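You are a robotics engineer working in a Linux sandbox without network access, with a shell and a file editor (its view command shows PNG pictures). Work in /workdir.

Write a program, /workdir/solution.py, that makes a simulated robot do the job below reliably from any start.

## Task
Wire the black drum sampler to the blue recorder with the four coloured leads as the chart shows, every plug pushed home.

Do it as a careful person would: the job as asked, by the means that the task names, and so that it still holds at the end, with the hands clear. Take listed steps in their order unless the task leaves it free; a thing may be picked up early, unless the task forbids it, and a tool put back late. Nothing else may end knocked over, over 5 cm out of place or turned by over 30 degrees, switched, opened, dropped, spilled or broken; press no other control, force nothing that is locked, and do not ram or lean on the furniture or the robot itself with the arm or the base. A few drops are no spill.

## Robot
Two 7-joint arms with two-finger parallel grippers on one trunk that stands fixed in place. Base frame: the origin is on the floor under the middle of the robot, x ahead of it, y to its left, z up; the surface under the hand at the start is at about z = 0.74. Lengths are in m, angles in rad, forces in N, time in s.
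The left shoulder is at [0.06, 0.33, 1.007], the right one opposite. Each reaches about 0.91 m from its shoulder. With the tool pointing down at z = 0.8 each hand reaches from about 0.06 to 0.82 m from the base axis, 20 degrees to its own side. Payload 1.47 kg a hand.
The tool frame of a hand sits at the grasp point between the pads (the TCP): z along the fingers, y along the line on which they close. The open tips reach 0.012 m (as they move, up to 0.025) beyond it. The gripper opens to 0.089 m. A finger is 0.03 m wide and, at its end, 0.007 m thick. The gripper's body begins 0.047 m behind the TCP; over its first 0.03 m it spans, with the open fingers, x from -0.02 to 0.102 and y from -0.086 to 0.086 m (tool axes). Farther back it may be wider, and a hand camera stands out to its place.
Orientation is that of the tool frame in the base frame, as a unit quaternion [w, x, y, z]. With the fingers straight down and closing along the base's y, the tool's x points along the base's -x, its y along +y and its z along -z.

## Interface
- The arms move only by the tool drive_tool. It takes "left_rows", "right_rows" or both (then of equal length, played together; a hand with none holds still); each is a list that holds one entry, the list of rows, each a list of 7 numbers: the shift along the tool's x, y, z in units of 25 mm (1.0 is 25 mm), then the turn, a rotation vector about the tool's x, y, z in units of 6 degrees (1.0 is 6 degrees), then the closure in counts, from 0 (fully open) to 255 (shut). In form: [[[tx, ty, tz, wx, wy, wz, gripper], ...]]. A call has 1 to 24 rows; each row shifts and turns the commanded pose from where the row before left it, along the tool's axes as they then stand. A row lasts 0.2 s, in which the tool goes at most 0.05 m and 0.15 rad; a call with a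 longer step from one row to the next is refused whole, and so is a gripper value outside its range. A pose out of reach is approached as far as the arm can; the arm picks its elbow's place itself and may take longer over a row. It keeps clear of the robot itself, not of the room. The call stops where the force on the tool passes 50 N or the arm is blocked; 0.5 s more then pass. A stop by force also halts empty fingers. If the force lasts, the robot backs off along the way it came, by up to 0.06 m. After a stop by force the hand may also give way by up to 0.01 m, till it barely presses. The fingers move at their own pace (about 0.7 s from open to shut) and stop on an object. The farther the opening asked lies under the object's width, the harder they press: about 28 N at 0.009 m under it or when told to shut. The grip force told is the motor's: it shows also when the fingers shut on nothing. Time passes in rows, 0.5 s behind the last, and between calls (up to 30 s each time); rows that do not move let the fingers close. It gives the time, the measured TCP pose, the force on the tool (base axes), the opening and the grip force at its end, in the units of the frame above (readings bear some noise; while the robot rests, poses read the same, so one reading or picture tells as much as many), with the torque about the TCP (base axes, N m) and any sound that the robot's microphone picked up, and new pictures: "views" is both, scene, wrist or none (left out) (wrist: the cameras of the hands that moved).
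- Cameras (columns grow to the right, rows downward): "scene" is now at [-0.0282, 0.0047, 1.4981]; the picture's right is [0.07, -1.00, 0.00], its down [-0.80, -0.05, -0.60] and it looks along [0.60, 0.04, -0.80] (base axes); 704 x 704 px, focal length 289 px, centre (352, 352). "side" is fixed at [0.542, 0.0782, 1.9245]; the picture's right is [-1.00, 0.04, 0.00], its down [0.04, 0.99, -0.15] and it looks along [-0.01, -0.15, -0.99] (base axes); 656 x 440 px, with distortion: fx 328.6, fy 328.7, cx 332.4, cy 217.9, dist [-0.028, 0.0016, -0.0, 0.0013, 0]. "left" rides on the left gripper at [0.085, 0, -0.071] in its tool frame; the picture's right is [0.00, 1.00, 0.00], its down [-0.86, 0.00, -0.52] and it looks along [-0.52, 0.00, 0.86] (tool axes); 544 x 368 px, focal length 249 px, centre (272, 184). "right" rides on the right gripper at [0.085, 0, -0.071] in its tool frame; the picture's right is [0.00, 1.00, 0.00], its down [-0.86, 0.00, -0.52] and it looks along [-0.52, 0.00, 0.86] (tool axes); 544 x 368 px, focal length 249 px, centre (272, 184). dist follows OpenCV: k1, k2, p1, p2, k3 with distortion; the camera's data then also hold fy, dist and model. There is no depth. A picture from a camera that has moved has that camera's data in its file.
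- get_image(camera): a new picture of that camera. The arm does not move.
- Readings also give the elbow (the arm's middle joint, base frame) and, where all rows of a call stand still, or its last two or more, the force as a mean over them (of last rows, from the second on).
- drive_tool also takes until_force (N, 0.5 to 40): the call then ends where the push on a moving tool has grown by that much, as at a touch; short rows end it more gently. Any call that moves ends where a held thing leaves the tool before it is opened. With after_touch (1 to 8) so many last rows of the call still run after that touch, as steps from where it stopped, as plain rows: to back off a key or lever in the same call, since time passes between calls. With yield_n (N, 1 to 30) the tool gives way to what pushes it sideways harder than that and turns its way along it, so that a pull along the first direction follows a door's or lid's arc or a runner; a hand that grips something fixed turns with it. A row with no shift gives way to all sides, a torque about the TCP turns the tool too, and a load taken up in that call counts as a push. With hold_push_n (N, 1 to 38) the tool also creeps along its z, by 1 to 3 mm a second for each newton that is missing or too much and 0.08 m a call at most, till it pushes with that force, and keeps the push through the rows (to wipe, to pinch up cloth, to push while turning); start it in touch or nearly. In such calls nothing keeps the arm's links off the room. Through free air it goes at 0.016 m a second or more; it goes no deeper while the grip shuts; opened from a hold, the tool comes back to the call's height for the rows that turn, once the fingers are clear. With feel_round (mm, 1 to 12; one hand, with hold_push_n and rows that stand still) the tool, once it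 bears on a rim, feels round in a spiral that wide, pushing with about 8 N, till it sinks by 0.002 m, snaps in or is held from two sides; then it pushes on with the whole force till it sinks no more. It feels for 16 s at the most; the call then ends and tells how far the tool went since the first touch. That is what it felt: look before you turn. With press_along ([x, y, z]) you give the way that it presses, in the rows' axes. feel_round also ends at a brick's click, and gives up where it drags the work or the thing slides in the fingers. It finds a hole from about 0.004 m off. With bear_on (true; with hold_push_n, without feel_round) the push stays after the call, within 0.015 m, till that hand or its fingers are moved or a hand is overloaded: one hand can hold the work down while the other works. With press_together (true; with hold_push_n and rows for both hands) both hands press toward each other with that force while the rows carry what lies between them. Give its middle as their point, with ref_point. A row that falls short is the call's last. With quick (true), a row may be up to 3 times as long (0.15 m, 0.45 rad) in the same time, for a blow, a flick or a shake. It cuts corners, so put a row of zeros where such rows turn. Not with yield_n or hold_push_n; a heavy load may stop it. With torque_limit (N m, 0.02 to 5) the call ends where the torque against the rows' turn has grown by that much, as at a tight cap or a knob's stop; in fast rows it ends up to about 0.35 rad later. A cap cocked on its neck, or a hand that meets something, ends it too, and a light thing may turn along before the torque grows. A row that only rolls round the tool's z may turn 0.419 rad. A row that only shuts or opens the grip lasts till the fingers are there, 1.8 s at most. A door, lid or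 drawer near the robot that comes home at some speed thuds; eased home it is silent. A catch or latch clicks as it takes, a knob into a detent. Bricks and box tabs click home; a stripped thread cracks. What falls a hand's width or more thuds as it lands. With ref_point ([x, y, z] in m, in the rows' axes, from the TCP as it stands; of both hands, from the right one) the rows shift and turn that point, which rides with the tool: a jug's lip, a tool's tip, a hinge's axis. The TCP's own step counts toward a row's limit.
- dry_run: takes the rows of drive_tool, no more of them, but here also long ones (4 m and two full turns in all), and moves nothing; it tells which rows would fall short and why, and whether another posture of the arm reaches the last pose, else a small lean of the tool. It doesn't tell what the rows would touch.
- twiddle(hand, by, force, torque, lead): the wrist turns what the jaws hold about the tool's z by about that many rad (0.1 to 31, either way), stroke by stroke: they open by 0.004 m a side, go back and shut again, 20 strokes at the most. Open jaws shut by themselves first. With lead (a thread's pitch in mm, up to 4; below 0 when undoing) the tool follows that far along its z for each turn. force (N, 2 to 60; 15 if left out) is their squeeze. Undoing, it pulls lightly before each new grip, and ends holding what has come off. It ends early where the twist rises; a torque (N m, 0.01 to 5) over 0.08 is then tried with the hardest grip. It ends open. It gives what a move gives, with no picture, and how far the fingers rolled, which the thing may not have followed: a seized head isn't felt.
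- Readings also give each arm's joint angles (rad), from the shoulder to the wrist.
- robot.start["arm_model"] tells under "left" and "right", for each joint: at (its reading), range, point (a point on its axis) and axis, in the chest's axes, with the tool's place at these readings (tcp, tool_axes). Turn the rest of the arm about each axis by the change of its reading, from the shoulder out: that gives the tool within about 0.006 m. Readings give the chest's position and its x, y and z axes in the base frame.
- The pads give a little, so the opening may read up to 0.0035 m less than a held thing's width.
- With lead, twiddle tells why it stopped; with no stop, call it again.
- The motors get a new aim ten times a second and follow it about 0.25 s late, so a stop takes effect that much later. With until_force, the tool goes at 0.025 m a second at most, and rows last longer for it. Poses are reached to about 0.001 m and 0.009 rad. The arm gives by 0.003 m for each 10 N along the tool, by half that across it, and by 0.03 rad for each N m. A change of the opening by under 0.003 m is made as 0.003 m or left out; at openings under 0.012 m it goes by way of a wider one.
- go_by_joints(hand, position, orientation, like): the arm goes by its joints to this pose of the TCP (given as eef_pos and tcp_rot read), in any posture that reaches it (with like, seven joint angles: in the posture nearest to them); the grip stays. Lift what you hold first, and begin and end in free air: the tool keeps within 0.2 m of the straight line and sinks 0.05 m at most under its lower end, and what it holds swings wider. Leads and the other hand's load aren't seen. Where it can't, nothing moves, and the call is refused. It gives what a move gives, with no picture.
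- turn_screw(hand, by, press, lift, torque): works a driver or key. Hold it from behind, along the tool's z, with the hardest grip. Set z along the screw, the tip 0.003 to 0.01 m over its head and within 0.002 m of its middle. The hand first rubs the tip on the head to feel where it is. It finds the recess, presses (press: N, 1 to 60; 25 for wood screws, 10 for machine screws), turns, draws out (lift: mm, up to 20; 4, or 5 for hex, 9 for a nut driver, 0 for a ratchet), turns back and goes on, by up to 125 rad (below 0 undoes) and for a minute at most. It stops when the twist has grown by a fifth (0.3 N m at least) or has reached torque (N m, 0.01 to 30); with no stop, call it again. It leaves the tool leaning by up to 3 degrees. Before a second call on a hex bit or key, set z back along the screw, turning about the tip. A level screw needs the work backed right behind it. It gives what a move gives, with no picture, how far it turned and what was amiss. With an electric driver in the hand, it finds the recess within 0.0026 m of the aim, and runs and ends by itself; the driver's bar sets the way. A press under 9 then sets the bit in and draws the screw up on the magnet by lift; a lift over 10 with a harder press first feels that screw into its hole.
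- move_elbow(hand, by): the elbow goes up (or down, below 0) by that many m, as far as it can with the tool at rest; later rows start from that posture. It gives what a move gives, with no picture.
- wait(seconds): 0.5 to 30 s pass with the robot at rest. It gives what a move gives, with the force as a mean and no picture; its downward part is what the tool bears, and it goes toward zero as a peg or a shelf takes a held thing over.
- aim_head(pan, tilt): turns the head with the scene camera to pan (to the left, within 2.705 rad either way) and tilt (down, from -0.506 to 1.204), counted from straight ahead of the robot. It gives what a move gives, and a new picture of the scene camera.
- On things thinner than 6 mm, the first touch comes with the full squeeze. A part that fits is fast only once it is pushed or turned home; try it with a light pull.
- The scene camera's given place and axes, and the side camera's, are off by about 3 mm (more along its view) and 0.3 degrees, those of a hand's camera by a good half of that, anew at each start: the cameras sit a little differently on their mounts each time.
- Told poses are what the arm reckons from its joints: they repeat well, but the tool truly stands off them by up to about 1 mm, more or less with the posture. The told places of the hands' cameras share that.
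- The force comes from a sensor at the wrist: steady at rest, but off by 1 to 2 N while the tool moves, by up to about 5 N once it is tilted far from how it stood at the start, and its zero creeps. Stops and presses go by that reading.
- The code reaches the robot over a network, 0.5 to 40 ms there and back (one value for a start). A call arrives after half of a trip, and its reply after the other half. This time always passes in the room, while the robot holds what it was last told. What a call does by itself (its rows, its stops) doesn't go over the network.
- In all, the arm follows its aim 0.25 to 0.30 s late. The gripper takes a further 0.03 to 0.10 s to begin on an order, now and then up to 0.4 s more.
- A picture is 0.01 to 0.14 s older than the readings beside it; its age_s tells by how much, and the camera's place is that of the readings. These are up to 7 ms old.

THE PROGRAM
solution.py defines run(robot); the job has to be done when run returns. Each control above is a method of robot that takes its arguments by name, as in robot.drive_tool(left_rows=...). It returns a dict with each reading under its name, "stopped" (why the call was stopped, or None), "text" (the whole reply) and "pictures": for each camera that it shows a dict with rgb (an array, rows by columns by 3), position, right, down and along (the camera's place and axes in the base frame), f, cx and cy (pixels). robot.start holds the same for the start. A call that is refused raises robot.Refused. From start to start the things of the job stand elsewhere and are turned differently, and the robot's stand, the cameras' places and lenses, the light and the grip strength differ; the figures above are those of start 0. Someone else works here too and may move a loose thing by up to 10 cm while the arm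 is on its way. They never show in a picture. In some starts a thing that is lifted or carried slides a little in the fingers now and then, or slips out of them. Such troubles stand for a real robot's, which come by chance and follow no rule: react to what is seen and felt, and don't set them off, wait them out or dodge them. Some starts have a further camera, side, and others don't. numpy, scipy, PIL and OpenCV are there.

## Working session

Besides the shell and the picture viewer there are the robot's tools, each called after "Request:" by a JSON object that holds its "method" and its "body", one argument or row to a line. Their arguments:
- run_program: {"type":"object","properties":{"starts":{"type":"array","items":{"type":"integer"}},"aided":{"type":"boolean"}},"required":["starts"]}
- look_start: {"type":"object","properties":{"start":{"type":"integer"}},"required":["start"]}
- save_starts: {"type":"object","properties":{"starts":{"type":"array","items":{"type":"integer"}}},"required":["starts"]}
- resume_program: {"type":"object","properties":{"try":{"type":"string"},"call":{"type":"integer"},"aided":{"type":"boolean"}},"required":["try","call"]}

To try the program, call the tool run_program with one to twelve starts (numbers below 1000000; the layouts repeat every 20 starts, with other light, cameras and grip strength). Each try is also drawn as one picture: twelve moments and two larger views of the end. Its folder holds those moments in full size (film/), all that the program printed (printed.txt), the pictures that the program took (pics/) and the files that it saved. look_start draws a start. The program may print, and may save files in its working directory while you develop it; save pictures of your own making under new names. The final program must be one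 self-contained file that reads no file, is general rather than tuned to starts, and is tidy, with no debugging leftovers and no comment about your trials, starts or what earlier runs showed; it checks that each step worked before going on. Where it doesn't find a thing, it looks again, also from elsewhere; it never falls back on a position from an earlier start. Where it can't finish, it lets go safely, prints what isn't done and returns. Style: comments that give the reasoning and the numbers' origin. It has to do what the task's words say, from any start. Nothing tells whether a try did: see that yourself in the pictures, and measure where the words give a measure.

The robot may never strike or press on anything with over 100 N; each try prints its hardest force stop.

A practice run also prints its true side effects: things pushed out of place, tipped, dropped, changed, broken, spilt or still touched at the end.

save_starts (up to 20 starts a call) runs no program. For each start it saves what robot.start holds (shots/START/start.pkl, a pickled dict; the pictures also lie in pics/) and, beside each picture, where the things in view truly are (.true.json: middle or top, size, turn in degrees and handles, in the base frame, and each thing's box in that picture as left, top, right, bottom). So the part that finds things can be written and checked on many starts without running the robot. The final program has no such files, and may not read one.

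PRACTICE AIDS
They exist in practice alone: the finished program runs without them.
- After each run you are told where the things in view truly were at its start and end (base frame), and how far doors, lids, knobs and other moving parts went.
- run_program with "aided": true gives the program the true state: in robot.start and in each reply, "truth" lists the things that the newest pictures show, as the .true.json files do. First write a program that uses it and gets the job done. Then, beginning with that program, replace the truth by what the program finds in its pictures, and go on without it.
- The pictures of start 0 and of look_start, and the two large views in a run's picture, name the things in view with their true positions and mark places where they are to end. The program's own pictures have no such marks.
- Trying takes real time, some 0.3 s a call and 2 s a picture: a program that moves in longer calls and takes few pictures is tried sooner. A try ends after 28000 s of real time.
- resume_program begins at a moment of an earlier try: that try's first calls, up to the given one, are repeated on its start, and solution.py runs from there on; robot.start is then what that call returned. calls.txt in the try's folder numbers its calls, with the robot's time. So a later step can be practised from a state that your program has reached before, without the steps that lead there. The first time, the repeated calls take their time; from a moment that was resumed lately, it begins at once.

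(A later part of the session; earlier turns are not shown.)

```bash
cd /workdir && sed -n 160,235p runs/055_start125/printed.txt | cut -c1-200; ls runs/055_start125 | head -80; cat dev.py; cat tmp/e24.py
```

```text
calls.txt
film
film.png
log.txt
pics
printed.txt
rec01_ready.pkl
rec02_ready.pkl
rec03_ready.pkl
rec04_ready.pkl
rec05_ready.pkl
rec06_ready.pkl
rec07_ready.pkl
rec08_ready.pkl
solution.py
state0038.pkl
state0071.pkl
state0123.pkl
state0161.pkl
state0222.pkl
state0269.pkl
state0296.pkl
state0306.pkl
state0330.pkl
state0430.pkl
state0535.pkl
state0556.pkl
state0578.pkl
state0617.pkl
state0704.pkl


# ---- development hooks
import pickle as _pk
np.set_printoptions(precision=3, suppress=True, linewidth=200)
_S = {"truth": None, "t": 0, "n": 0, "rec": [], "calls": 0}
_LOG = open("log.txt", "w")
def log(*a):
    print("%6.1f #%d" % (_S["t"], _S["calls"]), *a, file=_LOG, flush=True)
def _true_plugs(colour):
    return [t for t in _S["truth"] or [] if t["name"] == colour + " plug"]
def check_plug(plug):
    T = _true_plugs(plug.colour)
    if T:
        t = min(T, key=lambda t: np.linalg.norm(t["centre"] - plug.at(0.038))); e = plug.at(0.038) - t["centre"]
        log("  seen-true along %.1f across %.1f z %.1f yaw %.1f tilt %d score %.2f" % (e @ heading(plug.yaw) * 1e3, np.cross(heading(plug.yaw), e)[2] * 1e3, e[2] * 1e3, np.degrees(wrap(plug.yaw - np.radians(t["yaw"] + 90))), t["tilt"], plug.score))
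def record(hand, what, hold, colour, view):
    tail, fw = hold.plug(hand.pose); p = tail + 0.038 * fw
    T = _true_plugs(colour)
    t = min(T, key=lambda t: np.linalg.norm(t["centre"] - p)) if T else None
    if t: log("  ", what, "true", t["centre"], "true-model", ((t["centre"] - p) * 1000).round(1), "yaw", t["yaw"] + 90, "tilt", t["tilt"], "gap", hand.gap)
    _S["n"] += 1
    _pk.dump(dict(pic=_S["pic"][hand.name], what=what, pose=hand.pose, gap=hand.gap, colour=colour, true=t, pitch=hold.pitch, point=hold.point), open("rec%02d_%s.pkl" % (_S["n"], what), "wb"))
class _Spy:
    def __init__(s, r): s._r = r; s.start = r.start; s.Refused = r.Refused
    def __getattr__(s, k):
        f = getattr(s._r, k)
        def call(**kw):
            r = f(**kw); _S["calls"] += 1
            if r.get("truth"): _S["truth"] = r["truth"]
            if r.get("pictures"): _S["pic"] = r["pictures"]
            _S["t"] = r.get("time_s", _S["t"])
            for line in r["text"].split("\n"):
                if line.startswith("heard") or "out of reach" in line or "fall short" in line or "left the" in line: log("   >", k, line[:200])
            if r.get("stopped") and "as much as was asked" not in r["stopped"]: log("   > STOP", r["stopped"][:200])
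            return r
        return call
_run = run
def run(robot):
    _run(_Spy(robot)); log("END")
import os as _os
log(_os.getcwd())
_work_on = Job.work_on
def _saving(self, colour):
    b = self.bench
    _pk.dump(dict(panels={h.name: {k: (*p.middle, p.yaw) for k, p in v.items()} for h, v in b.panels.items()}, wiring=b.wiring, middle=b.middle,
                  solids=[s.corners for s in b.solids], home=b.home, seated={k: (h.name, p) for k, (h, p) in self.seated.items()},
                  last_seen=self.last_seen, setbacks=self.setbacks, hands=[(h.resting, h.closure) for h in self.hands]), open("state%04d.pkl" % _S["calls"], "wb"))
    _work_on(self, colour)
Job.work_on = _saving
def _restore(job, path):
    d = _pk.load(open(path, "rb")); b = job.bench; H = {h.name: h for h in job.hands}
    b.panels = {H[n]: {k: Panel(*p) for k, p in v.items()} for n, v in d["panels"].items()}
    b.wiring, b.middle, b.home, b.solids = d["wiring"], d["middle"], d["home"], [Solid(c) for c in d["solids"]]
    b.sill = block(b.middle * (1, 1, 0), 0.0, (SILL_EDGE, 1), (-1, 1), (TABLE_Z, SILL_TOP))
    job.seated = {k: (H[n], p) for k, (n, p) in d["seated"].items()}; job.last_seen, job.setbacks = d["last_seen"], d["setbacks"]
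    for h, (r, c) in zip(job.hands, d["hands"]): h.resting, h.closure = r, c


def run(robot):
    job = Job(_Spy(robot)); _restore(job, "/workdir/runs/045_start105/state0168.pkl")
    job.wire()
    print(job.make_sure(), len(job.bench.home))
    for h in job.hands:
        h.go_to_rest()
    log("END")
```

```bash
cd /workdir && cat src/g_plan.py
```

```text
# ---------------------------------------------------------------------------------------------
# What is known of the table, and the plans that follow from it

GRIP_AT = 0.024          # from the tail; leaves 0.008 between the fingers and the panel at home
PIN_AT = 0.067           # a grip on the pin stays 0.004 off the barrel
CARRY_Z = JACK_Z + 0.032  # a carried plug and the fingertips pass 0.018 over the plugs that are in
READY = 0.010            # between pin and panel when the plug is measured
HOVER = 0.085            # over a grip, for the last look: the fingertips are level with the boxes' tops
LOOK_GAP = 0.034
CLEAR = 0.045            # a cord across the fingers' strips covers 0.11 of them; bare table up to 0.04
DRAW_LIFT = 0.012        # while drawing a plug, the fingertips pass over other cords

# A plan takes hold at a point of a plug or its cord, which runs along yaw there; its path begins with that grip.
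Insertion = namedtuple("Insertion", "plug grip point yaw path box roll")
Draw = namedtuple("Draw", "plug grip point yaw path end")
# Where a loose plug may be drawn by; behind is the length of cord between the fingers and the plug.
Handle = namedtuple("Handle", "behind radius point yaw")


class Grip:
    """How a hand takes a barrel, pin or cord from the table: turned by skew from its line, and pitched."""

    def __init__(self, hand, radius, skew, pitch):
        self.hand, self.radius, self.skew, self.pitch = hand, radius, skew, pitch
        # 6 mm or more to spare on each side, and room for the slant along the finger's 0.03.
        self.gap = max(2 * radius + 0.012, 0.02) + 0.03 * abs(np.tan(skew))

    def pose(self, point, yaw):
        """The fingertips round this point, their lowest corner on the table."""
        rotation = tool_rotation(yaw + self.skew, self.pitch)
        tips = np.array([*point[:2], TABLE_Z + 0.014 * abs(np.sin(self.pitch))])
        return tips - TIP_Z * rotation[:, 2], rotation


class Hold:
    """How a plug sits in the fingers: the tool's pitch against it, and its grip point in the tool's frame."""

    def __init__(self, pitch, pose, point):
        self.pitch = pitch
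        self.point = pose[1].T @ (point - pose[0]) * (1, 0, 1)

    def tool(self, point, yaw, roll):
        """The tool's pose that puts the plug's grip point there, the plug level along yaw."""
        rotation = tool_rotation(yaw, self.pitch, roll)
        return point - rotation @ self.point, rotation

    def plug(self, pose):
        """The plug's tail and its axis with the tool in this pose."""
        forward = pose[1] @ (-np.cos(self.pitch), 0, np.sin(self.pitch))
        return pose[0] + pose[1] @ self.point - GRIP_AT * forward, forward


class Bench:
    """The boxes, the chart's wiring and the plugs, as last seen."""

    def __init__(self, hands):
        self.hands = hands
        self.middle = None    # between the two panels
        self.panels = {}      # by hand and box: each hand goes by what its own camera saw
        self.wiring = None
        self.solids = []      # boxes and chart
        self.sill = None
        self.loose = []       # plugs on the table
        self.home = set()     # (colour, box) of the plugs that are in

    def jack(self, hand, colour, box):
        """Where this lead's jack is on a box, and the box's yaw."""
        panel = self.panels[hand][box]
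        return np.array([*panel.jack(self.wiring[colour][box])[:2], JACK_Z]), panel.yaw

    def open_boxes(self, colour):
        return [box for box in BOXES if (colour, box) not in self.home]

    def anchor(self, colour):
        """The tail of this lead's plug that is in; None if none is."""
        boxes = [box for box in BOXES if (colour, box) in self.home]
        return self.jack(self.hands[0], colour, boxes[0])[0] - BARREL_END * X if boxes else None

    def hanger(self, colour):
        """About where a lead is held: by its plug that is in, or else by its loop round the cords before the boxes."""
        anchor = self.anchor(colour)
        return self.middle + (-0.1, 0.1, 0) if anchor is None else anchor

    def plugged(self, cord):
        """The plugs that are in, with this much of their cords, which stand out stiffly at first."""
        return [block(*self.jack(self.hands[0], colour, box), (-BARREL_END - cord, 0), (-0.008, 0.008), (-0.008, 0.008))
                for colour, box in self.home]

    def other_plugs(self, plug):
        return [p.solid() for p in self.loose if p is not plug] + self.plugged(0.025)

    def known(self, colour):
        """The clearest loose plugs of a lead, as many as it should have."""
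        plugs = sorted((p for p in self.loose if p.colour == colour), key=lambda p: -p.score)
        return plugs[:len(self.open_boxes(colour))]

    def update(self, hand):
        """Takes a picture and brings the loose plugs up to date with it; returns its map."""
        view = hand.look()
        table = TableMap(view, view.on_level(view.centre, PLUG_Z), 0.64, 0.64,
                         self.solids + self.plugged(0.005) + hand.fingers())
        seen = [plug for plug in table.plugs() if self.open_boxes(plug.colour)]
        self.loose = seen + [plug for plug in self.loose if self.open_boxes(plug.colour) and not table.shows(plug)
                             and all(np.linalg.norm(plug.middle - new.middle) > 0.02 for new in seen)]
        return table

    def route(self, start, end):
        """From one pose to another, over the boxes and in front of the chart."""
        over = [shifted(p, max(SAFE_Z - p[0][2], 0) * Z) for p in (start, end)]
        if clearance(over, LOOK_GAP, self.solids) < 0.02:
            over[1:1] = [shifted(p, min(self.middle[0] - 0.05 - p[0][0], 0) * X) for p in over]
        return over + [end]

    def fits(self, grip, path, others, room, plug_room=0.0):
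        """Whether the hand can go there with so much room to boxes, chart and sill, and miss the other plugs."""
        return (all(grip.hand.may_reach(pose) for pose in path)
                and clearance(path, grip.gap, [*self.solids, self.sill]) > room
                and clearance(path[:1], grip.gap, others) > plug_room)

    def among_cords(self, colour, point):
        """Whether other leads hang about this place: they spread 0.05 beyond the outermost jacks."""
        return abs(point[1] - self.middle[1]) < 0.215 and any(other != colour for other, _ in self.home)

    def clutter(self, grip, colour, table, point, yaw, spare=0.0):
        """How much of other leads lies, or hangs, where the fingers come down, or so far to either side."""
        heights = np.arange(0, JACK_Z - PLUG_Z, 0.009) if self.among_cords(colour, point) else [0]
        points = [point + aside * heading(yaw + np.pi / 2) + height * Z
                  for aside in {-spare, 0, spare} for height in heights]
        return table.clutter(colour, np.array(points), yaw + grip.skew, grip.radius + 0.001, grip.gap / 2 + 0.008)

    def edge_room(self, point):
        """How far a point lies inside the table."""
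        return min(point[0] - self.middle[0] + FRONT_EDGE, self.middle[1] + LEFT_EDGE - point[1])

    def nearer_first(self, point):
        return sorted(self.hands, key=lambda hand: -hand.side * (point[1] - self.middle[1]))

    def carry_path(self, hand, start, hold, colour, box, roll):
        """From a grip on the table to just before the jack: up, back, across in front of the boxes, down."""
        jack, yaw = self.jack(hand, colour, box)
        ready = jack - (PLUG_LENGTH - GRIP_AT + READY) * heading(yaw)
        # A lead's first plug keeps close to the boxes, lest its loop go over the table's edge and pull
        # the other plug after it.  The second one crosses with its pin behind the plugs that are in.
        lane = self.middle[0] - (0.09 if len(self.open_boxes(colour)) == 2 else 0.125)
        lifted = shifted(start, (CARRY_Z - PLUG_Z) * Z)
        back = shifted(lifted, min(lane - lifted[0][0], 0) * X)
        over = hold.tool(np.array([lane, ready[1], CARRY_Z]), yaw, roll)
        return [lifted, back, over, hold.tool(ready + 0.015 * Z, yaw, roll), hold.tool(ready, yaw, roll)]

    def insertions(self, plug, box, clutter, spare=0.0, others=None):
        """The ways in which one hand may take a plug by its barrel and push it home, the plainest first."""
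        others = self.other_plugs(plug) if others is None else others
        point = plug.at(GRIP_AT)
        ways = sorted(itertools.product((0, 0.2, -0.2, 0.4, -0.4), (0, 0.14, 0.28)), key=lambda w: abs(w[0]) + w[1])
        for hand, (skew, pitch) in itertools.product(self.nearer_first(point), ways):
            grip = Grip(hand, BARREL_R, skew, pitch)
            pose = grip.pose(point, plug.yaw)
            if (not self.fits(grip, [pose, shifted(pose, HOVER * Z)], others, 0.006 + spare)
                    or self.clutter(grip, plug.colour, plug.table, point, plug.yaw, spare) > clutter):
                continue
            # Leaning toward its own shoulder, a hand reaches farther across.
            for roll in (0.0, -0.25 * hand.side, -0.5 * hand.side):
                path = self.carry_path(hand, pose, Hold(pitch, pose, point), plug.colour, box, roll)
                pushed = shifted(path[-1], (READY + PIN_LENGTH + 0.01) * X)
                if hand.may_reach(pushed) and self.fits(grip, path, [], 0.004):
                    yield Insertion(plug, grip, point, plug.yaw, [pose, *path, pushed], box, roll)
                    break

    def handles(self, plug, clutter):
        """Among other cords only the barrel will do: it is so thick that the fingers pinch nothing else."""
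        barrel = Handle(0.0, BARREL_R, plug.at(GRIP_AT), plug.yaw)
        if clutter > CLEAR:
            return [barrel]
        cord = [Handle(length, CORD_R, point, yaw)
                for length, point, yaw in plug.table.cord(plug.colour, plug.at(0), plug.yaw)]
        return [barrel, Handle(0.0, PIN_R, plug.at(PIN_AT), plug.yaw), *cord]

    def grips(self, plug, handle, clutter):
        """The plainest grips on a handle that have room."""
        _, radius, point, yaw = handle
        skews = (0, 0.35, -0.35, 0.7, -0.7) if radius == CORD_R else (0, 0.35, -0.35)
        # Close to a box, the gripper's body has to lean away from it.  The fingers then reach the table
        # with one corner only, which would miss the short pin.
        leans = [(0, 0.14)] if radius == PIN_R else [(0, 0.14), (-0.4, 0.4)]
        hands = self.nearer_first(point)
        grips = (Grip(hand, radius, skew + flip, pitch) for pitches in leans
                 for skew, flip, pitch, hand in itertools.product(skews, (0, np.pi), pitches, hands))
        others = self.other_plugs(plug)
        roomy = (grip for grip in grips if self.clutter(grip, plug.colour, plug.table, point, yaw) <= clutter
                 and self.fits(grip, [grip.pose(point, yaw)], others, 0.008))
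        return list(itertools.islice(roomy, 8)) if self.edge_room(point) > FINGER_HALF / 2 else []

    def leeway(self, colour, handle):
        """How far a handle may go from the lead's plug that is in, with 0.06 of cord left for its bends."""
        return max(CORD_LENGTH - handle.behind - 0.06, np.linalg.norm(handle.point - self.anchor(colour)))

    def drawing(self, plug, handle, grips, shift, turn):
        """The plan, if there is one, in which one of these grips moves the handle so."""
        _, _, point, yaw = handle
        # Cords that lie on the table are passed just over them, those that hang at carrying height.
        high = any(self.among_cords(plug.colour, point + part * shift) for part in (0, 0.5, 1))
        lift = (CARRY_Z - PLUG_Z if high else DRAW_LIFT) * Z
        for grip in grips:
            start, end = grip.pose(point, yaw), grip.pose(point + shift, yaw + turn)
            path = [start, shifted(start, lift), shifted(end, lift), end, shifted(end, HOVER * Z)]
            if self.fits(grip, path, [], 0.006) and clearance(path, grip.gap, self.plugged(0.0)) > 0:
                yield Draw(plug, grip, point, yaw, path, plug.moved(point, shift, turn).middle)
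                break

    def draws(self, plug, box, clutter):
        """The ways to draw a plug to where it can be taken; short ways, and grips close to the plug, first.

        The cord is stiff and the plug slides easily, so it goes along much as if it were fixed to the
        fingers.  That holds for any way within 0.05 of the plug, and for a pull up to 0.2 from it.
        """
        others, anchor = self.other_plugs(plug), self.anchor(plug.colour)
        options = []
        for handle in self.handles(plug, clutter):
            near = handle.behind < 0.05
            grips = self.grips(plug, handle, clutter) if handle.behind < 0.2 else []
            if not grips:
                continue
            # The costs count as lengths of way.  A pull is better than a push, an upright hand than a leaning one.
            cost = 0.5 * handle.behind + (0.06 if abs(grips[0].pitch) > 0.2 else 0)
            pull = bearing(handle.point - plug.middle) if handle.behind else plug.yaw
            options += [(cost + length + 0.07 * abs(turn) + 0.02 * abs(way),
                         handle, grips, length * heading(pull + way), turn)
                        for length in (0.04, 0.07, 0.1, 0.14, 0.18, 0.23)
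                        for way in (np.arange(-5, 7) * np.pi / 6 if near else np.arange(-2, 3) * 0.3)
                        for turn in ((0, 0.8, -0.8, 1.6, -1.6) if near else (0,))]
        options.sort(key=lambda option: option[0])
        # The plug's new place is only a guess, so it should have room to spare.
        for spare, (_, handle, grips, shift, turn) in itertools.product((0.018, 0.006), options):
            drawn, end = plug.moved(handle.point, shift, turn), handle.point + shift
            # Nothing comes within 0.05 of the table's edge, or gets farther back or out than the leads lie.
            if (min(map(self.edge_room, (end, drawn.at(0), drawn.at(BARREL_END)))) < 0.05
                    or drawn.middle[0] - self.middle[0] > 0.2 or abs(drawn.middle[1] - self.middle[1]) > 0.42
                    or anchor is not None and np.linalg.norm(end - anchor) > self.leeway(plug.colour, handle)):
                continue
            swept = np.array([plug.moved(handle.point, part * shift, part * turn).at(along)
                              for part in np.linspace(0.2, 1, 9) for along in np.linspace(0, PLUG_LENGTH, 5)])
            if (all(solid.distance(swept) > 0 for solid in self.solids + others)
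                    and any(self.insertions(drawn, box, CLEAR, spare, others))):
                yield from self.drawing(plug, handle, grips, shift, turn)

    def hauls(self, plug, _box, clutter):
        """The ways to pull a lead toward the open table beside the boxes, however its plug may then lie.

        With one plug in, the cord is also followed from that end; so the loose one needn't be seen.
        """
        colour, anchor = plug.colour, self.anchor(plug.colour)
        handles = self.handles(plug, clutter) if plug.score else []
        if anchor is not None:
            # The first 0.15 of it hang in the air.
            handles += [Handle(CORD_LENGTH - length, CORD_R, point, yaw)
                        for length, point, yaw in plug.table.cord(colour, anchor, 0.0) if length > 0.15]
        side = np.sign((plug.middle if anchor is None else anchor)[1] - self.middle[1])
        spot = np.array([self.middle[0] - 0.09, self.middle[1] + 0.36 * side, PLUG_Z])
        for handle in sorted(handles, key=lambda handle: handle.behind):
            end = spot
            if anchor is not None:
                end = anchor + (spot - anchor) * min(self.leeway(colour, handle) / np.linalg.norm(spot - anchor), 1)
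            shift = (end - handle.point) * (1, 1, 0)
            grips = self.grips(plug, handle, min(clutter, CLEAR) if handle.behind else clutter)
            for turn in np.clip(-plug.yaw, -1.6, 1.6) * np.array([1, 0.5, 0] if handle.behind < 0.05 else [0]):
                if np.linalg.norm(shift) + 0.07 * abs(turn) > 0.05:
                    yield from self.drawing(plug, handle, grips, shift, turn)

    def hoists(self, plug, _box, clutter):
        """The ways to bring up a plug that isn't seen, and whose cord runs over the table's front edge.

        Drawn along the table, it would slide back.  So the cord is taken at the edge, lifted, swung over
        what holds the lead, and laid down toward the open table.  If the barrel catches under the edge,
        the slack is laid down there and then; the next lift clears it.
        """
        anchor = self.hanger(plug.colour)
        side = np.sign(anchor[1] - self.middle[1])
        ways = np.array([(-1, 0.2 * side, 1), (0.15, 0.3 * side, 1), (0.1, side, 0.8), (-0.15, side, 0)])
        for inside in (0.012, 0.035):
            at_edge = np.array([self.middle[0] - FRONT_EDGE + inside, anchor[1], PLUG_Z])
            point, yaw = plug.table.cord_near(plug.colour, at_edge, 0.0, 0.25)
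            if point is None:
                continue
            # The cord's bends at the plug and at the fingers take up 0.04 of it.
            radius = min(np.linalg.norm(point - anchor) - 0.04, 0.18)
            arc = anchor + radius * ways / np.linalg.norm(ways, axis=1, keepdims=True)
            # Even a taut cord lets the fingers rise straight to a little over the jack's height.
            shifts = [0.055 * Z, *(arc - point)]
            for grip in self.grips(plug, Handle(0.0, CORD_R, point, yaw), clutter):
                start, end = grip.pose(point, yaw), grip.pose(arc[-1], yaw)
                path = [start, *(shifted(start, shift) for shift in shifts), end, shifted(end, HOVER * Z)]
                if self.fits(grip, path, [], 0.006) and clearance(path, grip.gap, self.plugged(0.0)) > 0:
                    yield Draw(plug, grip, point, yaw, path, anchor - 0.08 * X)
                    break
```

```bash
cd /workdir && sed -n 160,235p runs/055_start125/log.txt | cut -c1-200; sed -n 615,705p runs/055_start125/calls.txt | cut -c1-160
```

```text
 948.9 #608       push 12.1 [-0.   0.2  1.8] [507.9 165.3 806.3]
 949.9 #609       push 14.1 [-0.   0.6  0.8] [509.9 165.1 806.6]
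 950.9 #610       push 13.9 [-0.   0.5  0.6] [513.3 165.1 806.5]
 951.9 #611       push 13.4 [-0.   0.3  0.4] [515.6 165.3 806.5]
 952.9 #612    > drive_tool heard: snap
 954.3 #613   pushed True 30.5
 965.1 #622 red recorder Insertion in 0.045 left at [0.001 0.39 ] 0.39 skew 0 pitch 0 along 0.024 0.0
 967.7 #624   seen-true along 2.3 across 0.7 z 0.0 yaw -1.0 tilt 90 score 1.00
 967.7 #624   clutter 0.0 0.0
 976.9 #629   felt table at 0.6 True
 978.7 #631   gap 0.0136
1013.0 #637    ready true [0.493, -0.124, 0.784] true-model [-2.1 -0.3 -1.5] yaw 0.0 tilt 90 gap 0.0136
1013.0 #637   aim [-3.1 -1.5  1.6] [-0.   0.2 -2. ]
1013.0 #637   correction -1.1
1018.4 #641       push 1.2 [-0.   0.2 -0.2] [ 499.3 -125.   804.1]
1019.4 #642       push 3.2 [-0.   1.7  1.8] [ 501.1 -125.1  804.2]
1020.4 #643       push 6.1 [-0.   0.9  0.8] [ 502.3 -124.9  804.5]
1021.4 #644       push 9.2 [-0.   2.7  1.8] [ 503.4 -125.   804.6]
1022.4 #645       push 9.7 [-0.   1.   1.3] [ 505.9 -124.8  804.4]
1023.4 #646       push 10.0 [-0.   0.7 -0.1] [ 507.3 -124.8  804.8]
1024.4 #647       push 12.4 [-0.   0.3  0.6] [ 509.  -124.6  804.8]
1025.4 #648       push 15.9 [-0.   2.1  1.5] [ 509.5 -124.7  804.8]
1026.3 #649       push 19.2 [-0.   2.2  1.8] [ 510.  -124.6  804.9]
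1027.3 #650       push 24.3 [-0.   4.8  1.8] [ 510.4 -124.6  804.9]
1028.3 #651       push 28.3 [-0.   3.6  1.9] [ 510.5 -124.5  805. ]
1029.3 #652       push 29.3 [-0.   2.2  0.7] [ 511.9 -124.5  804.9]
1030.3 #653       push 32.6 [-0.   2.2  1. ] [ 512.  -124.5  804.9]
1031.3 #654       push 31.6 [-0.   0.2 -0.4] [ 515.6 -124.2  804.7]
1032.3 #655       push 34.1 [-0.   0.2 -0.2] [ 517.3 -124.3  804.5]
1033.3 #656       push 37.3 [-0.   2.1  0.7] [ 518.1 -124.2  804.4]
1034.3 #657       push 40.5 [-0.   2.  -0.4] [ 518.6 -124.3  804.4]
1035.2 #658       push 44.5 [-0.   3.1  0.7] [ 519.3 -124.5  804.4]
1036.4 #659       push 37.7 [ 0.  -1.4 -1.4] [ 519.3 -124.3  804.3]
1037.6 #660       push 30.5 [ 0.  -5.1 -2. ] [ 519.3 -124.2  804.3]
1038.8 #661       push 24.9 [ 0.  -4.6 -2.4] [ 519.2 -124.2  804.1]
1040.0 #662       push 19.7 [ 0.  -5.  -2.3] [ 519.  -124.2  803.8]
1041.2 #663       push 14.5 [ 0.  -4.  -1.3] [ 518.9 -124.3  803.7]
1042.4 #664       push 9.0 [ 0.  -4.4 -2.5] [ 518.8 -124.5  803.5]
1043.6 #665   pushed False 27.2
1044.9 #666   NUDGE True [-0.1  0.1  0.1] [-1.4 -0.8  0.4]
1054.0 #673   PRESS HOME red recorder 0.008 gap 0.0072
1055.2 #674       push -0.1 [ 0.  -0.1 -0.3] [ 481.6 -125.   803.4]
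1056.2 #675       push 5.1 [-0.   2.3  1. ] [ 481.7 -125.3  803.4]
1057.2 #676       push 9.3 [-0.   2.9  1.6] [ 481.7 -125.4  803.6]
1058.2 #677       push 13.3 [-0.   3.4  1.5] [ 481.8 -125.3  803.7]
1059.2 #678       push 16.7 [-0.   1.6  1.4] [ 481.9 -125.2  803.8]
1060.1 #679       push 20.7 [-0.   2.8  0.8] [ 482.1 -125.   804. ]
1061.1 #680       push 24.5 [-0.   3.   1.5] [ 482.2 -125.   804.1]
1062.1 #681       push 25.6 [-0.   1.8  0.4] [ 483.6 -124.6  804.3]
1063.1 #682       push 28.7 [-0.   0.9 -0.1] [ 483.8 -124.9  804.1]
1064.1 #683       push 33.3 [-0.   2.8  1. ] [ 484.3 -125.2  804.2]
1065.1 #684       push 33.1 [-0.   1.9  1. ] [ 487.3 -125.   804.1]
1066.1 #685       push 33.0 [-0.   0.6  0. ] [ 489.6 -124.7  804.5]
1067.1 #686       push 37.5 [-0.   2.   1.8] [ 490.2 -125.   804.2]
1068.1 #687       push 41.5 [-0.   2.4  1.7] [ 490.4 -125.   804.2]
1069.1 #688       push 44.9 [-0.   2.8  1.4] [ 490.9 -124.8  804.3]
1070.2 #689       push 37.4 [ 0.  -2.1 -1.7] [ 491.  -124.   804.5]
1071.4 #690       push 31.2 [ 0.  -3.1 -1.5] [ 490.9 -124.   804.4]
1072.6 #691       push 25.3 [ 0.  -4.7 -2.9] [ 490.8 -124.   804.3]
1073.8 #692       push 22.8 [ 0.  -1.9 -1.3] [ 490.7 -124.1  804.2]
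1075.0 #693       push 16.7 [ 0.  -4.1 -1.7] [ 490.6 -124.   804.1]
1076.2 #694       push 11.3 [ 0.  -3.7 -2.1] [ 490.5 -124.1  804.1]
1077.4 #695       push 6.5 [ 0.  -4.4 -1.8] [ 490.2 -124.2  804. ]
1078.6 #696   pressed 0.00310040930749823
1089.9 #705 white sampler Insertion in 0.045 right at [-0.182 -0.178] -2.68 skew 0.4 pitch 0 along 0.024 0.0
1095.6 #707   seen-true along 4.8 across -0.6 z -1.0 yaw -178.8 tilt 82 score 0.93
1095.6 #707   clutter 0.0 0.0
1104.9 #712   felt table at 0.0 True
1106.9 #714   gap 0.0136
1125.0 #720    ready true [0.489, 0.042, 0.786] true-model [-5.2 -0.4  0.8] yaw 179.0 tilt 81 gap 0.0136
1125.0 #720   aim [-3.8 -7.8 -3.1] [-0.   0.5 -3.7]
1125.0 #720   correction 3.5
1125.0 #720   LEVEL 9.5
1129.3 #722       push -1.8 [-0.   1.5 -4.3] [497.2  45.3 801.9]
1130.3 #723       push 1.0 [ 0.  -1.1 -0.7] [499.3  45.9 801.6]
1131.2 #724       push 3.5 [ 0.  -1.2  0.6] [501.5  45.7 801.6]
615 956.7 s drive_tool
616 958.5 s drive_tool
617 960.9 s go_by_joints
618 961.0 s dry_run
619 964.2 s drive_tool
620 965.1 s drive_tool
621 965.2 s get_image
622 965.7 s dry_run
623 967.7 s drive_tool
624 967.7 s get_image
625 969.2 s drive_tool
626 970.0 s drive_tool
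627 973.1 s drive_tool
628 974.7 s drive_tool
629 976.9 s drive_tool
630 977.7 s drive_tool
631 978.7 s drive_tool
632 982.1 s drive_tool
633 987.5 s drive_tool
634 1008.6 s drive_tool
635 1011.8 s drive_tool
636 1013.0 s drive_tool
637 1013.0 s get_image
638 1013.8 s drive_tool
639 1014.6 s drive_tool
640 1015.4 s drive_tool
641 1018.4 s drive_tool
642 1019.4 s drive_tool
643 1020.4 s drive_tool
644 1021.4 s drive_tool
645 1022.4 s drive_tool
646 1023.4 s drive_tool
647 1024.4 s drive_tool
648 1025.4 s drive_tool
649 1026.3 s drive_tool
650 1027.3 s drive_tool
651 1028.3 s drive_tool
652 1029.3 s drive_tool
653 1030.3 s drive_tool
654 1031.3 s drive_tool
655 1032.3 s drive_tool
656 1033.3 s drive_tool
657 1034.3 s drive_tool
658 1035.2 s drive_tool
659 1036.4 s drive_tool
660 1037.6 s drive_tool
661 1038.8 s drive_tool
662 1040.0 s drive_tool
663 1041.2 s drive_tool
664 1042.4 s drive_tool
665 1043.6 s drive_tool
666 1044.9 s drive_tool
667 1045.7 s drive_tool
668 1046.7 s drive_tool
669 1048.5 s drive_tool
670 1050.1 s drive_tool
671 1050.9 s drive_tool
672 1053.1 s drive_tool
673 1054.0 s drive_tool
674 1055.2 s drive_tool
675 1056.2 s drive_tool
676 1057.2 s drive_tool
677 1058.2 s drive_tool
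678 1059.2 s drive_tool
679 1060.1 s drive_tool
680 1061.1 s drive_tool
681 1062.1 s drive_tool
682 1063.1 s drive_tool
683 1064.1 s drive_tool
684 1065.1 s drive_tool
685 1066.1 s drive_tool
686 1067.1 s drive_tool
687 1068.1 s drive_tool
688 1069.1 s drive_tool
689 1070.2 s drive_tool
690 1071.4 s drive_tool
691 1072.6 s drive_tool
692 1073.8 s drive_tool
693 1075.0 s drive_tool
694 1076.2 s drive_tool
695 1077.4 s drive_tool
696 1078.6 s drive_tool
697 1079.6 s drive_tool
698 1080.5 s drive_tool
699 1082.3 s drive_tool
700 1085.5 s go_by_joints
701 1085.5 s dry_run
702 1088.7 s drive_tool
703 1089.9 s drive_tool
704 1089.9 s get_image
705 1090.4 s dry_run
```

```bash
cd /workdir && ls runs/055_start125/pics | grep png | tr '\n' ' '; tail -12 runs/055_start125/log.txt | cut -c1-200; cat exp.sh; cat pic.py; cat tmp/peaks.py
```

```text
000_left.png 000_right.png 000_scene.png 000_side.png 007_scene.png 010_right.png 014_right.png 020_left.png 023_left.png 026_left.png 031_left.png 034_left.png 041_right.png 045_right.png 051_left.png 068_left.png 091_left.png 094_left.png 112_left.png 141_left.png 147_right.png 150_right.png 169_right.png 194_right.png 197_right.png 217_right.png 244_left.png 250_right.png 253_right.png 256_right.png 259_right.png 263_right.png 266_right.png 269_right.png 287_right.png 311_right.png 314_right.png 317_right.png 320_right.png 323_right.png 327_right.png 340_right.png 343_right.png 347_right.png 350_right.png 353_right.png 357_right.png 377_right.png 380_right.png 383_right.png 386_right.png 389_right.png 392_right.png 398_left.png 401_left.png 404_left.png 407_left.png 410_left.png 415_right.png 418_right.png 421_right.png 425_right.png 428_right.png 431_right.png 436_left.png 439_left.png 442_left.png 445_left.png 448_left.png 454_right.png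 457_right.png 481_right.png 484_right.png 487_right.png 490_right.png 493_right.png 496_right.png 502_left.png 505_left.png 508_left.png 511_left.png 514_left.png 519_right.png 522_right.png 525_right.png 528_right.png 531_right.png 534_right.png 540_left.png 543_left.png 546_left.png 549_left.png 552_left.png 557_right.png 560_right.png 589_right.png 592_right.png 611_right.png 614_right.png 635_left.png 650_left.png 674_left.png 677_left.png 691_left.png 760_right.png 763_right.png 776_right.png 801_left.png 807_right.png 1135.2 #728       push 10.6 [ 0.  -2.4  2. ] [509.6  45.7 802. ]
1136.2 #729       push 14.7 [ 0.  -2.7  3.3] [510.4  45.6 801.9]
1137.2 #730       push 17.7 [ 0.  -2.2  2.7] [510.9  45.5 802. ]
1138.2 #731       push 21.8 [ 0.  -3.4  2.7] [511.6  45.6 802.2]
1139.2 #732       push 20.5 [ 0.  -0.9  1.2] [514.4  45.4 802. ]
1140.2 #733       push 22.5 [ 0.  -0.2  0. ] [515.3  45.3 802.2]
1141.1 #734       push 21.4 [-0.   0.5  0. ] [518.9  45.4 802. ]
1142.1 #735    > drive_tool heard: snap
1143.4 #736   pushed True 32.9
1154.7 #744 inspect sampler {'r': 0.4, 'y': 0.6, 'g': -0.8, 'w': -0.8}
1164.0 #750 inspect recorder {'r': 2.5, 'y': 1.3, 'g': 1.3, 'w': 1.6}
1167.7 #752 END
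#!/bin/bash
# exp.sh file: solution = src + dev hooks + experiment's run()
cd /workdir; cat src/*.py dev.py $1 > solution.py; python3 -c "import ast;ast.parse(open('/workdir/solution.py').read())"
"""pic.py run out cols scale t1 t2 ... : montage of the program's pictures nearest to these times (a-b for all in a range)"""
import sys, glob, os, re, numpy as np, cv2
run, out, cols, sc = sys.argv[1], sys.argv[2], int(sys.argv[3]), float(sys.argv[4])
calls = [l.split() for l in open(f'runs/{run}/calls.txt')]
shots = [(int(c[0]), float(c[1])) for c in calls if c[3] in ('get_image', 'aim_head')]
files = sorted((f for f in glob.glob(f'runs/{run}/pics/*.png') if not os.path.basename(f).startswith('000_')), key=lambda f: int(os.path.basename(f).split('_')[0]))
assert len(files) == len(shots), (len(files), len(shots))
sel = []
for a in sys.argv[5:]:
    if '-' in a:
        lo, hi = map(float, a.split('-')); sel += [i for i, s in enumerate(shots) if lo <= s[1] <= hi]
    else: sel.append(int(np.argmin([abs(s[1] - float(a)) for s in shots])))
ims = []
for i in sel:
    im = cv2.imread(files[i])
    if im.shape[:2] == (368, 544): im = im[::-1, ::-1].copy()
    im = cv2.resize(im, None, fx=sc, fy=sc, interpolation=cv2.INTER_CUBIC if sc > 1 else cv2.INTER_AREA)
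    cv2.putText(im, '%.0fs #%d %s' % (shots[i][1], shots[i][0], os.path.basename(files[i])[:-4]), (5, 18), 0, .55, (255, 0, 255), 2); ims.append(im)
H = max(i.shape[0] for i in ims); W = max(i.shape[1] for i in ims)
ims = [cv2.copyMakeBorder(i, 0, H - i.shape[0], 0, W - i.shape[1], 0) for i in ims]
while len(ims) % cols: ims.append(ims[0] * 0)
cv2.imwrite(out, np.vstack([np.hstack(ims[i:i + cols]) for i in range(0, len(ims), cols)]))
import glob,re,collections,numpy as np
rows=[]
for f in sorted(glob.glob('runs/0[2-9]*/log.txt')):
    run=f.split('/')[1]; cur=None; peak=0
    for l in open(f):
        m=re.search(r'#\d+ (\w+) (\w+) Insertion in \S+ (\w+) .* (\S+)$',l)
        if m: cur=m.groups(); peak=0
        m=re.search(r'push (-?[\d.]+) \[',l)
        if m: peak=max(peak,float(m.group(1)))
        m=re.search(r'pushed (True|False) (\S+)',l)
        if m and cur: rows.append((run,*cur,peak,m.group(1),float(m.group(2)))); cur=None
ok=[r for r in rows if r[6]=='True']
print(len(rows),len(ok),np.percentile([r[5] for r in ok],[5,25,50,75,90,97,100]))
g=collections.defaultdict(list)
for r in ok: g[r[1],r[2],r[3]].append(r[5])
for k,v in sorted(g.items()):
    if len(v)>8: print(k,len(v),np.percentile(v,[10,50,90,100]).round(0))
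print([ (r[0],r[1][0],r[2][0],r[3][0],r[5],r[7]) for r in rows if r[6]=='False' and r[5]>36])
for run in ('055_start125','055_start105','055_start145','055_start165'):
    print(run,[(r[1][0]+r[2][0]+r[3][0],round(r[5])) for r in rows if r[0]==run])
by=collections.defaultdict(list)
for r in ok: by[r[0]].append(r[5])
print(sorted(round(np.median(v)) for v in by.values() if len(v)>=7))
```

```bash
cd /workdir && python3 -c "
import cv2,numpy as np
a=cv2.imread('runs/055_start125/pics/807_right.png')[::-1,::-1]; b=cv2.imread('runs/055_start125/pics/650_left.png')[::-1,::-1]
cv2.imwrite('tmp/v.png',np.hstack([cv2.resize(a,None,fx=1.6,fy=1.6,interpolation=cv2.INTER_CUBIC),cv2.resize(b,None,fx=1.6,fy=1.6,interpolation=cv2.INTER_CUBIC)]))"
```

```text
(no output)
```

View /workdir/tmp/v.png

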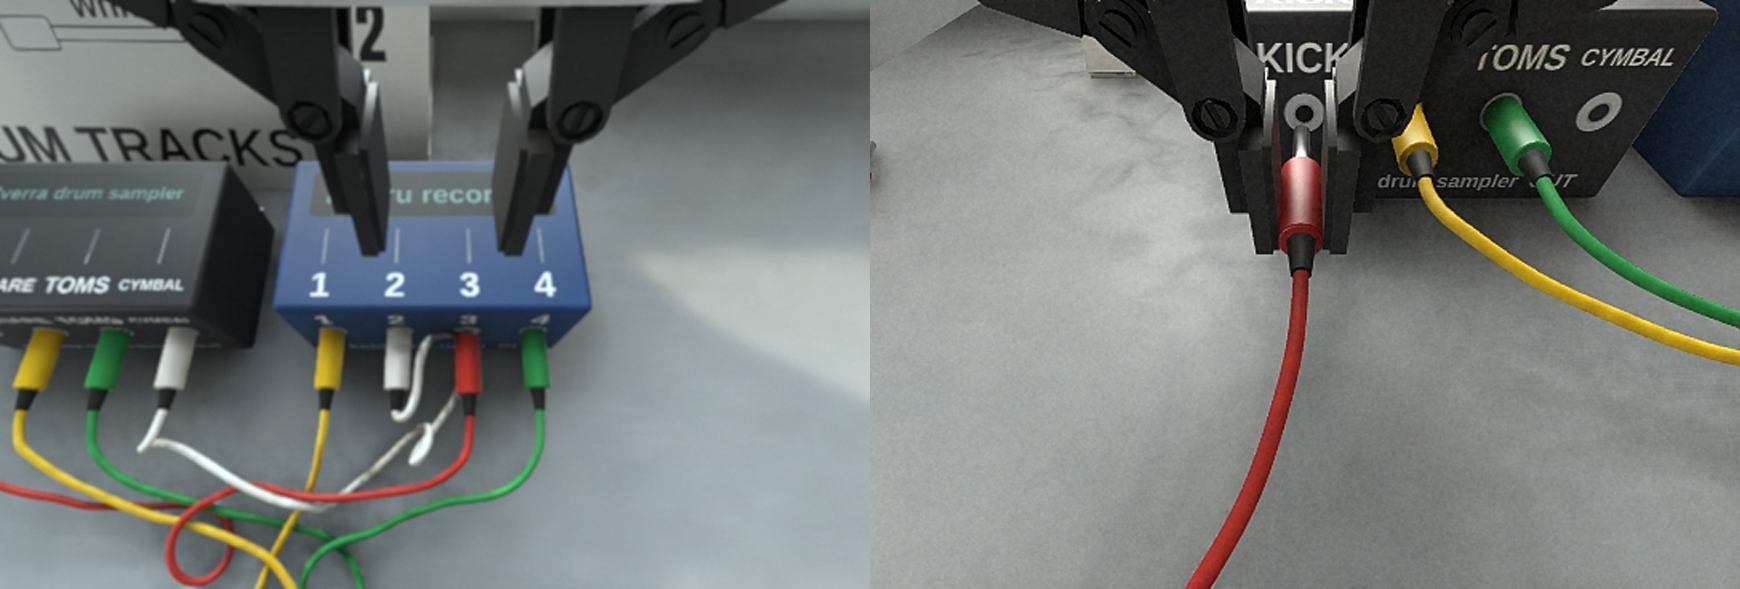

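```bash
cd /workdir && python3 -c "
import cv2,numpy as np
a=cv2.imread('runs/055_start125/pics/807_right.png')[::-1,::-1]; b=cv2.imread('runs/055_start125/pics/691_left.png')[::-1,::-1]
a=cv2.resize(a[170:310,190:370],None,fx=4.2,fy=4.2,interpolation=cv2.INTER_CUBIC); b=cv2.resize(b,None,fx=1.6,fy=1.6,interpolation=cv2.INTER_CUBIC)
h=min(a.shape[0],b.shape[0])
cv2.imwrite('tmp/v.png',np.hstack([a[:h],b[:h]]))"
```

```text
(no output)
```

View /workdir/tmp/v.png

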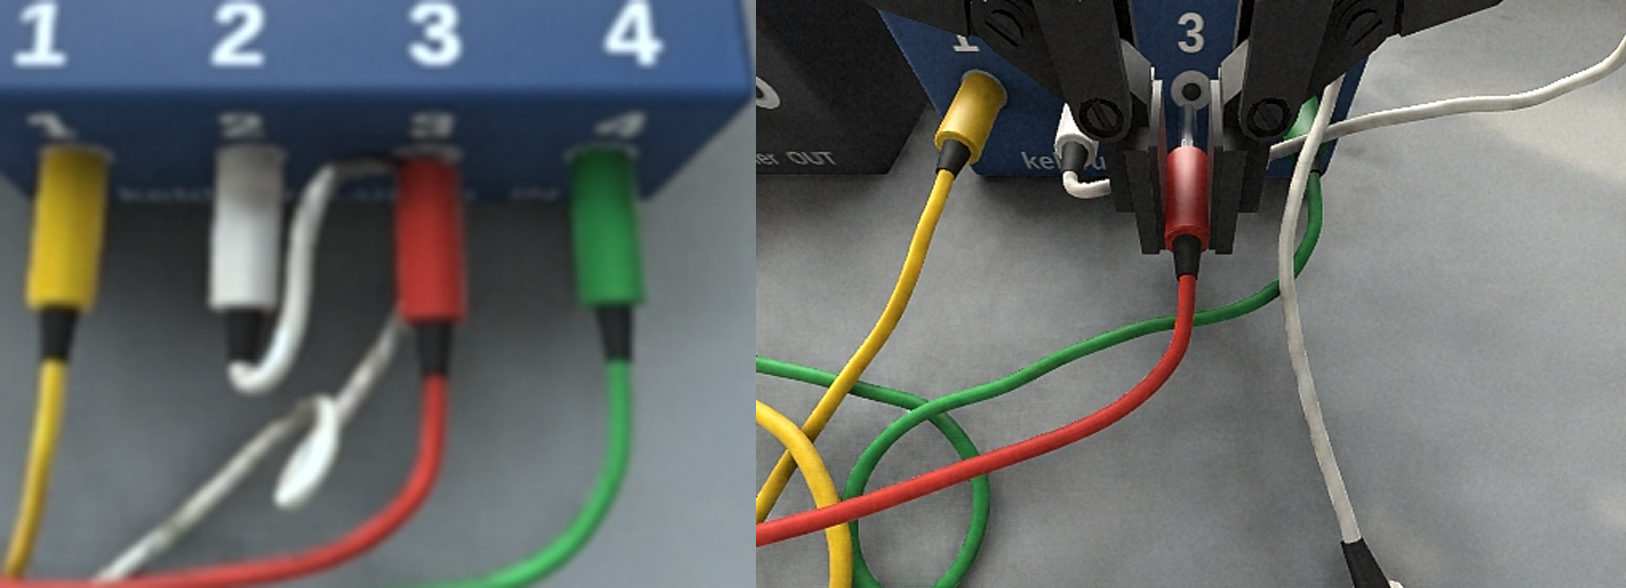

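```bash
cd /workdir && for r in 045_start107 055_start105; do echo == $r; n=$(grep -n "pushed False" runs/$r/log.txt | tail -1 | cut -d: -f1); grep -n "pushed False\|PRESS HOME\|pressed" runs/$r/log.txt; sed -n "$((n-32)),$((n+22))p" runs/$r/log.txt | cut -c1-130 | grep -v "push [0-9]\.[0-9] "; done
```

```text
== 045_start107
269:1208.9 #790   pushed False 21.6
271:1227.7 #803   PRESS HOME white sampler 0.008 gap 0.0067
280:1236.7 #812   pressed 0.012800049381580657
1131.3 #740   draw gap 0.0041
1137.5 #741   drawn False 0.0032 expect [-0.127 -0.154]
1151.8 #749 white sampler Insertion in 0.045 right at [-0.121 -0.158] 0.28 skew 0 pitch 0 along 0.024 0.0
1154.2 #751   seen-true along 4.8 across -1.0 z 0.0 yaw -1.1 tilt 90 score 0.99
1154.2 #751   clutter 0.0 0.0
1163.7 #756   felt table at 1.1 True
1165.5 #758   gap 0.0139
1184.9 #767    ready true [0.544, -0.055, 0.784] true-model [-5.8 -0.  -1.5] yaw 1.0 tilt 89 gap 0.0136
1184.9 #767   aim [-4.6 -3.1 -0.2] [-0.  -0.5 -2.7]
1184.9 #767   correction 0.1
1189.1 #770       push 10.5 [-0.  -2.7  3.5] [547.3 -54.6 805.4]
1194.7 #776       push 15.8 [-0.  -2.4  1.8] [562.9 -54.9 806.7]
1195.6 #777       push 21.3 [-0.  -2.8  3. ] [563.1 -54.9 806.8]
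1196.5 #778       push 23.0 [-0.  -3.3  2.2] [564.1 -55.  806.6]
1197.5 #779       push 28.6 [-0.  -1.9  2. ] [564.4 -55.1 806.6]
1198.4 #780       push 29.6 [-0.  -1.4  0.6] [565.9 -54.9 806.4]
1199.3 #781       push 33.3 [-0.  -1.5  1.3] [566.6 -54.8 806.4]
1200.3 #782       push 34.5 [-0.  -1.7  0.7] [568.8 -54.8 806.3]
1201.2 #783       push 39.4 [-0.  -2.2  1.4] [569.6 -54.9 806.2]
1202.1 #784       push 43.3 [-0.  -1.9  0.9] [569.9 -54.9 806.3]
1203.3 #785       push 34.5 [ 0.   1.6 -1.9] [569.9 -55.  806.2]
1204.4 #786       push 28.2 [ 0.   4.  -2.5] [569.8 -55.1 806.1]
1205.5 #787       push 20.7 [ 0.   3.8 -3.9] [569.7 -55.2 805.9]
1206.7 #788       push 14.9 [ 0.   3.5 -2.6] [569.6 -55.2 805.5]
1208.9 #790   pushed False 21.6
1210.3 #791   NUDGE True [-0.1  0.   0. ] [-2.6  0.1 -2.3]
1227.7 #803   PRESS HOME white sampler 0.008 gap 0.0067
1231.7 #807       push 12.8 [-0.  -2.6  2.3] [527.8 -54.  803.9]
1232.6 #808       push 16.5 [-0.  -1.6  1.6] [528.5 -54.4 803.7]
1233.6 #809       push 15.9 [-0.  -0.2 -0.1] [531.9 -54.2 804.1]
1234.5 #810       push 16.3 [-0.  -0.8  0. ] [534.4 -54.  804.1]
1235.4 #811    > drive_tool heard: snap
1236.7 #812   pressed 0.012800049381580657
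1247.1 #819 inspect sampler {'r': 0.2, 'y': -0.0, 'g': 0.2, 'w': -6.1}
1255.6 #825 inspect recorder {'r': 1.3, 'y': 1.3, 'g': 1.3, 'w': 1.6}
1259.8 #827 END
== 055_start105
177: 772.2 #481   pushed False 32.2
179: 784.0 #491   PRESS HOME white sampler 0.008 gap 0.0072
186: 791.4 #498   pressed 0.008300864483438843
 720.9 #442   felt table at 0.5 True
 722.7 #444   gap 0.0136
 740.1 #451    ready true [0.489, 0.046, 0.786] true-model [-8.   0.6  0.8] yaw 1.0 tilt 82 gap 0.0136
 740.1 #451   aim [-3.3 -4.8  0.3] [-0.  -0.2 -1.5]
 740.1 #451   correction -0.8
 740.1 #451   LEVEL 5.9
 750.3 #460       push 16.0 [-0.  -3.3  1.7] [508.4  44.6 803.3]
 751.2 #461       push 20.5 [-0.  -3.7  2.8] [508.6  44.6 803.3]
 752.2 #462       push 22.3 [-0.  -2.3  1.6] [508.7  44.6 803.4]
 753.2 #463       push 15.8 [ 0.   2.7 -2.9] [513.9  44.3 802.9]
 754.1 #464       push 20.2 [-0.  -1.7  0.9] [515.9  44.4 802.7]
 755.1 #465       push 18.2 [ 0.   0.6 -1.3] [519.   44.7 802.7]
 756.1 #466       push 18.6 [-0.  -0.  -1.5] [522.5  44.7 802.6]
 757.1 #467       push 22.0 [-0.  -1.9  1.3] [524.   44.6 802.6]
 758.0 #468       push 26.9 [-0.  -3.5  1.5] [524.1  44.7 802.6]
 759.0 #469       push 30.3 [-0.  -1.6  1.8] [524.2  44.7 802.6]
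 760.0 #470       push 34.9 [-0.  -3.4  2.4] [524.3  44.7 802.7]
 760.9 #471       push 39.5 [-0.  -3.5  1.9] [524.5  44.7 802.8]
 761.9 #472       push 41.7 [-0.  -1.6  3.1] [524.5  44.7 802.8]
 762.9 #473       push 42.4 [-0.  -1.8  3.8] [524.8  44.8 802.8]
 764.0 #474       push 38.7 [ 0.   2.4 -2.5] [524.8  44.8 802.8]
 765.2 #475       push 32.6 [ 0.   3.2 -2.9] [524.8  44.8 802.8]
 766.4 #476       push 26.1 [ 0.   4.1 -3.3] [524.8  44.7 802.8]
 767.5 #477       push 20.6 [ 0.   3.3 -2.5] [524.7  44.7 802.7]
 768.7 #478       push 16.2 [ 0.   3.5 -2.3] [524.6  44.7 802.6]
 769.9 #479       push 10.7 [ 0.   3.8 -2.3] [524.5  44.7 802.5]
 772.2 #481   pushed False 32.2
 773.8 #482   NUDGE True [0.1 0.1 0.1] [-2.5  0.2 -2.2]
 784.0 #491   PRESS HOME white sampler 0.008 gap 0.0072
 787.1 #494       push 10.6 [-0.  -3.1  2.5] [482.5  44.8 803.2]
 788.1 #495       push 14.0 [-0.  -2.4  1.7] [482.6  44.8 803.2]
 789.1 #496       push 18.2 [-0.  -2.3  2.8] [482.8  44.9 803.3]
 790.0 #497    > drive_tool heard: snap
 791.4 #498   pressed 0.008300864483438843
 801.9 #507 red sampler Insertion in 0.045 left at [0.135 0.365] 0.27 skew 0 pitch 0.14 along 0.024 0.0
 804.4 #509   seen-true along -3.9 across -1.2 z 0.0 yaw -0.7 tilt 90 score 1.00
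 804.4 #509   clutter 0.0 0.0
 815.2 #516   felt table at 0.5 True
 817.0 #518   gap 0.014
 841.9 #525    ready true [0.491, 0.164, 0.784] true-model [ 3.4 -0.3 -0.7] yaw 0.0 tilt 90 gap 0.014
 841.9 #525   aim [-2.3  0.3 -0.9] [0. 0. 0.]
 841.9 #525   correction 0.2
```

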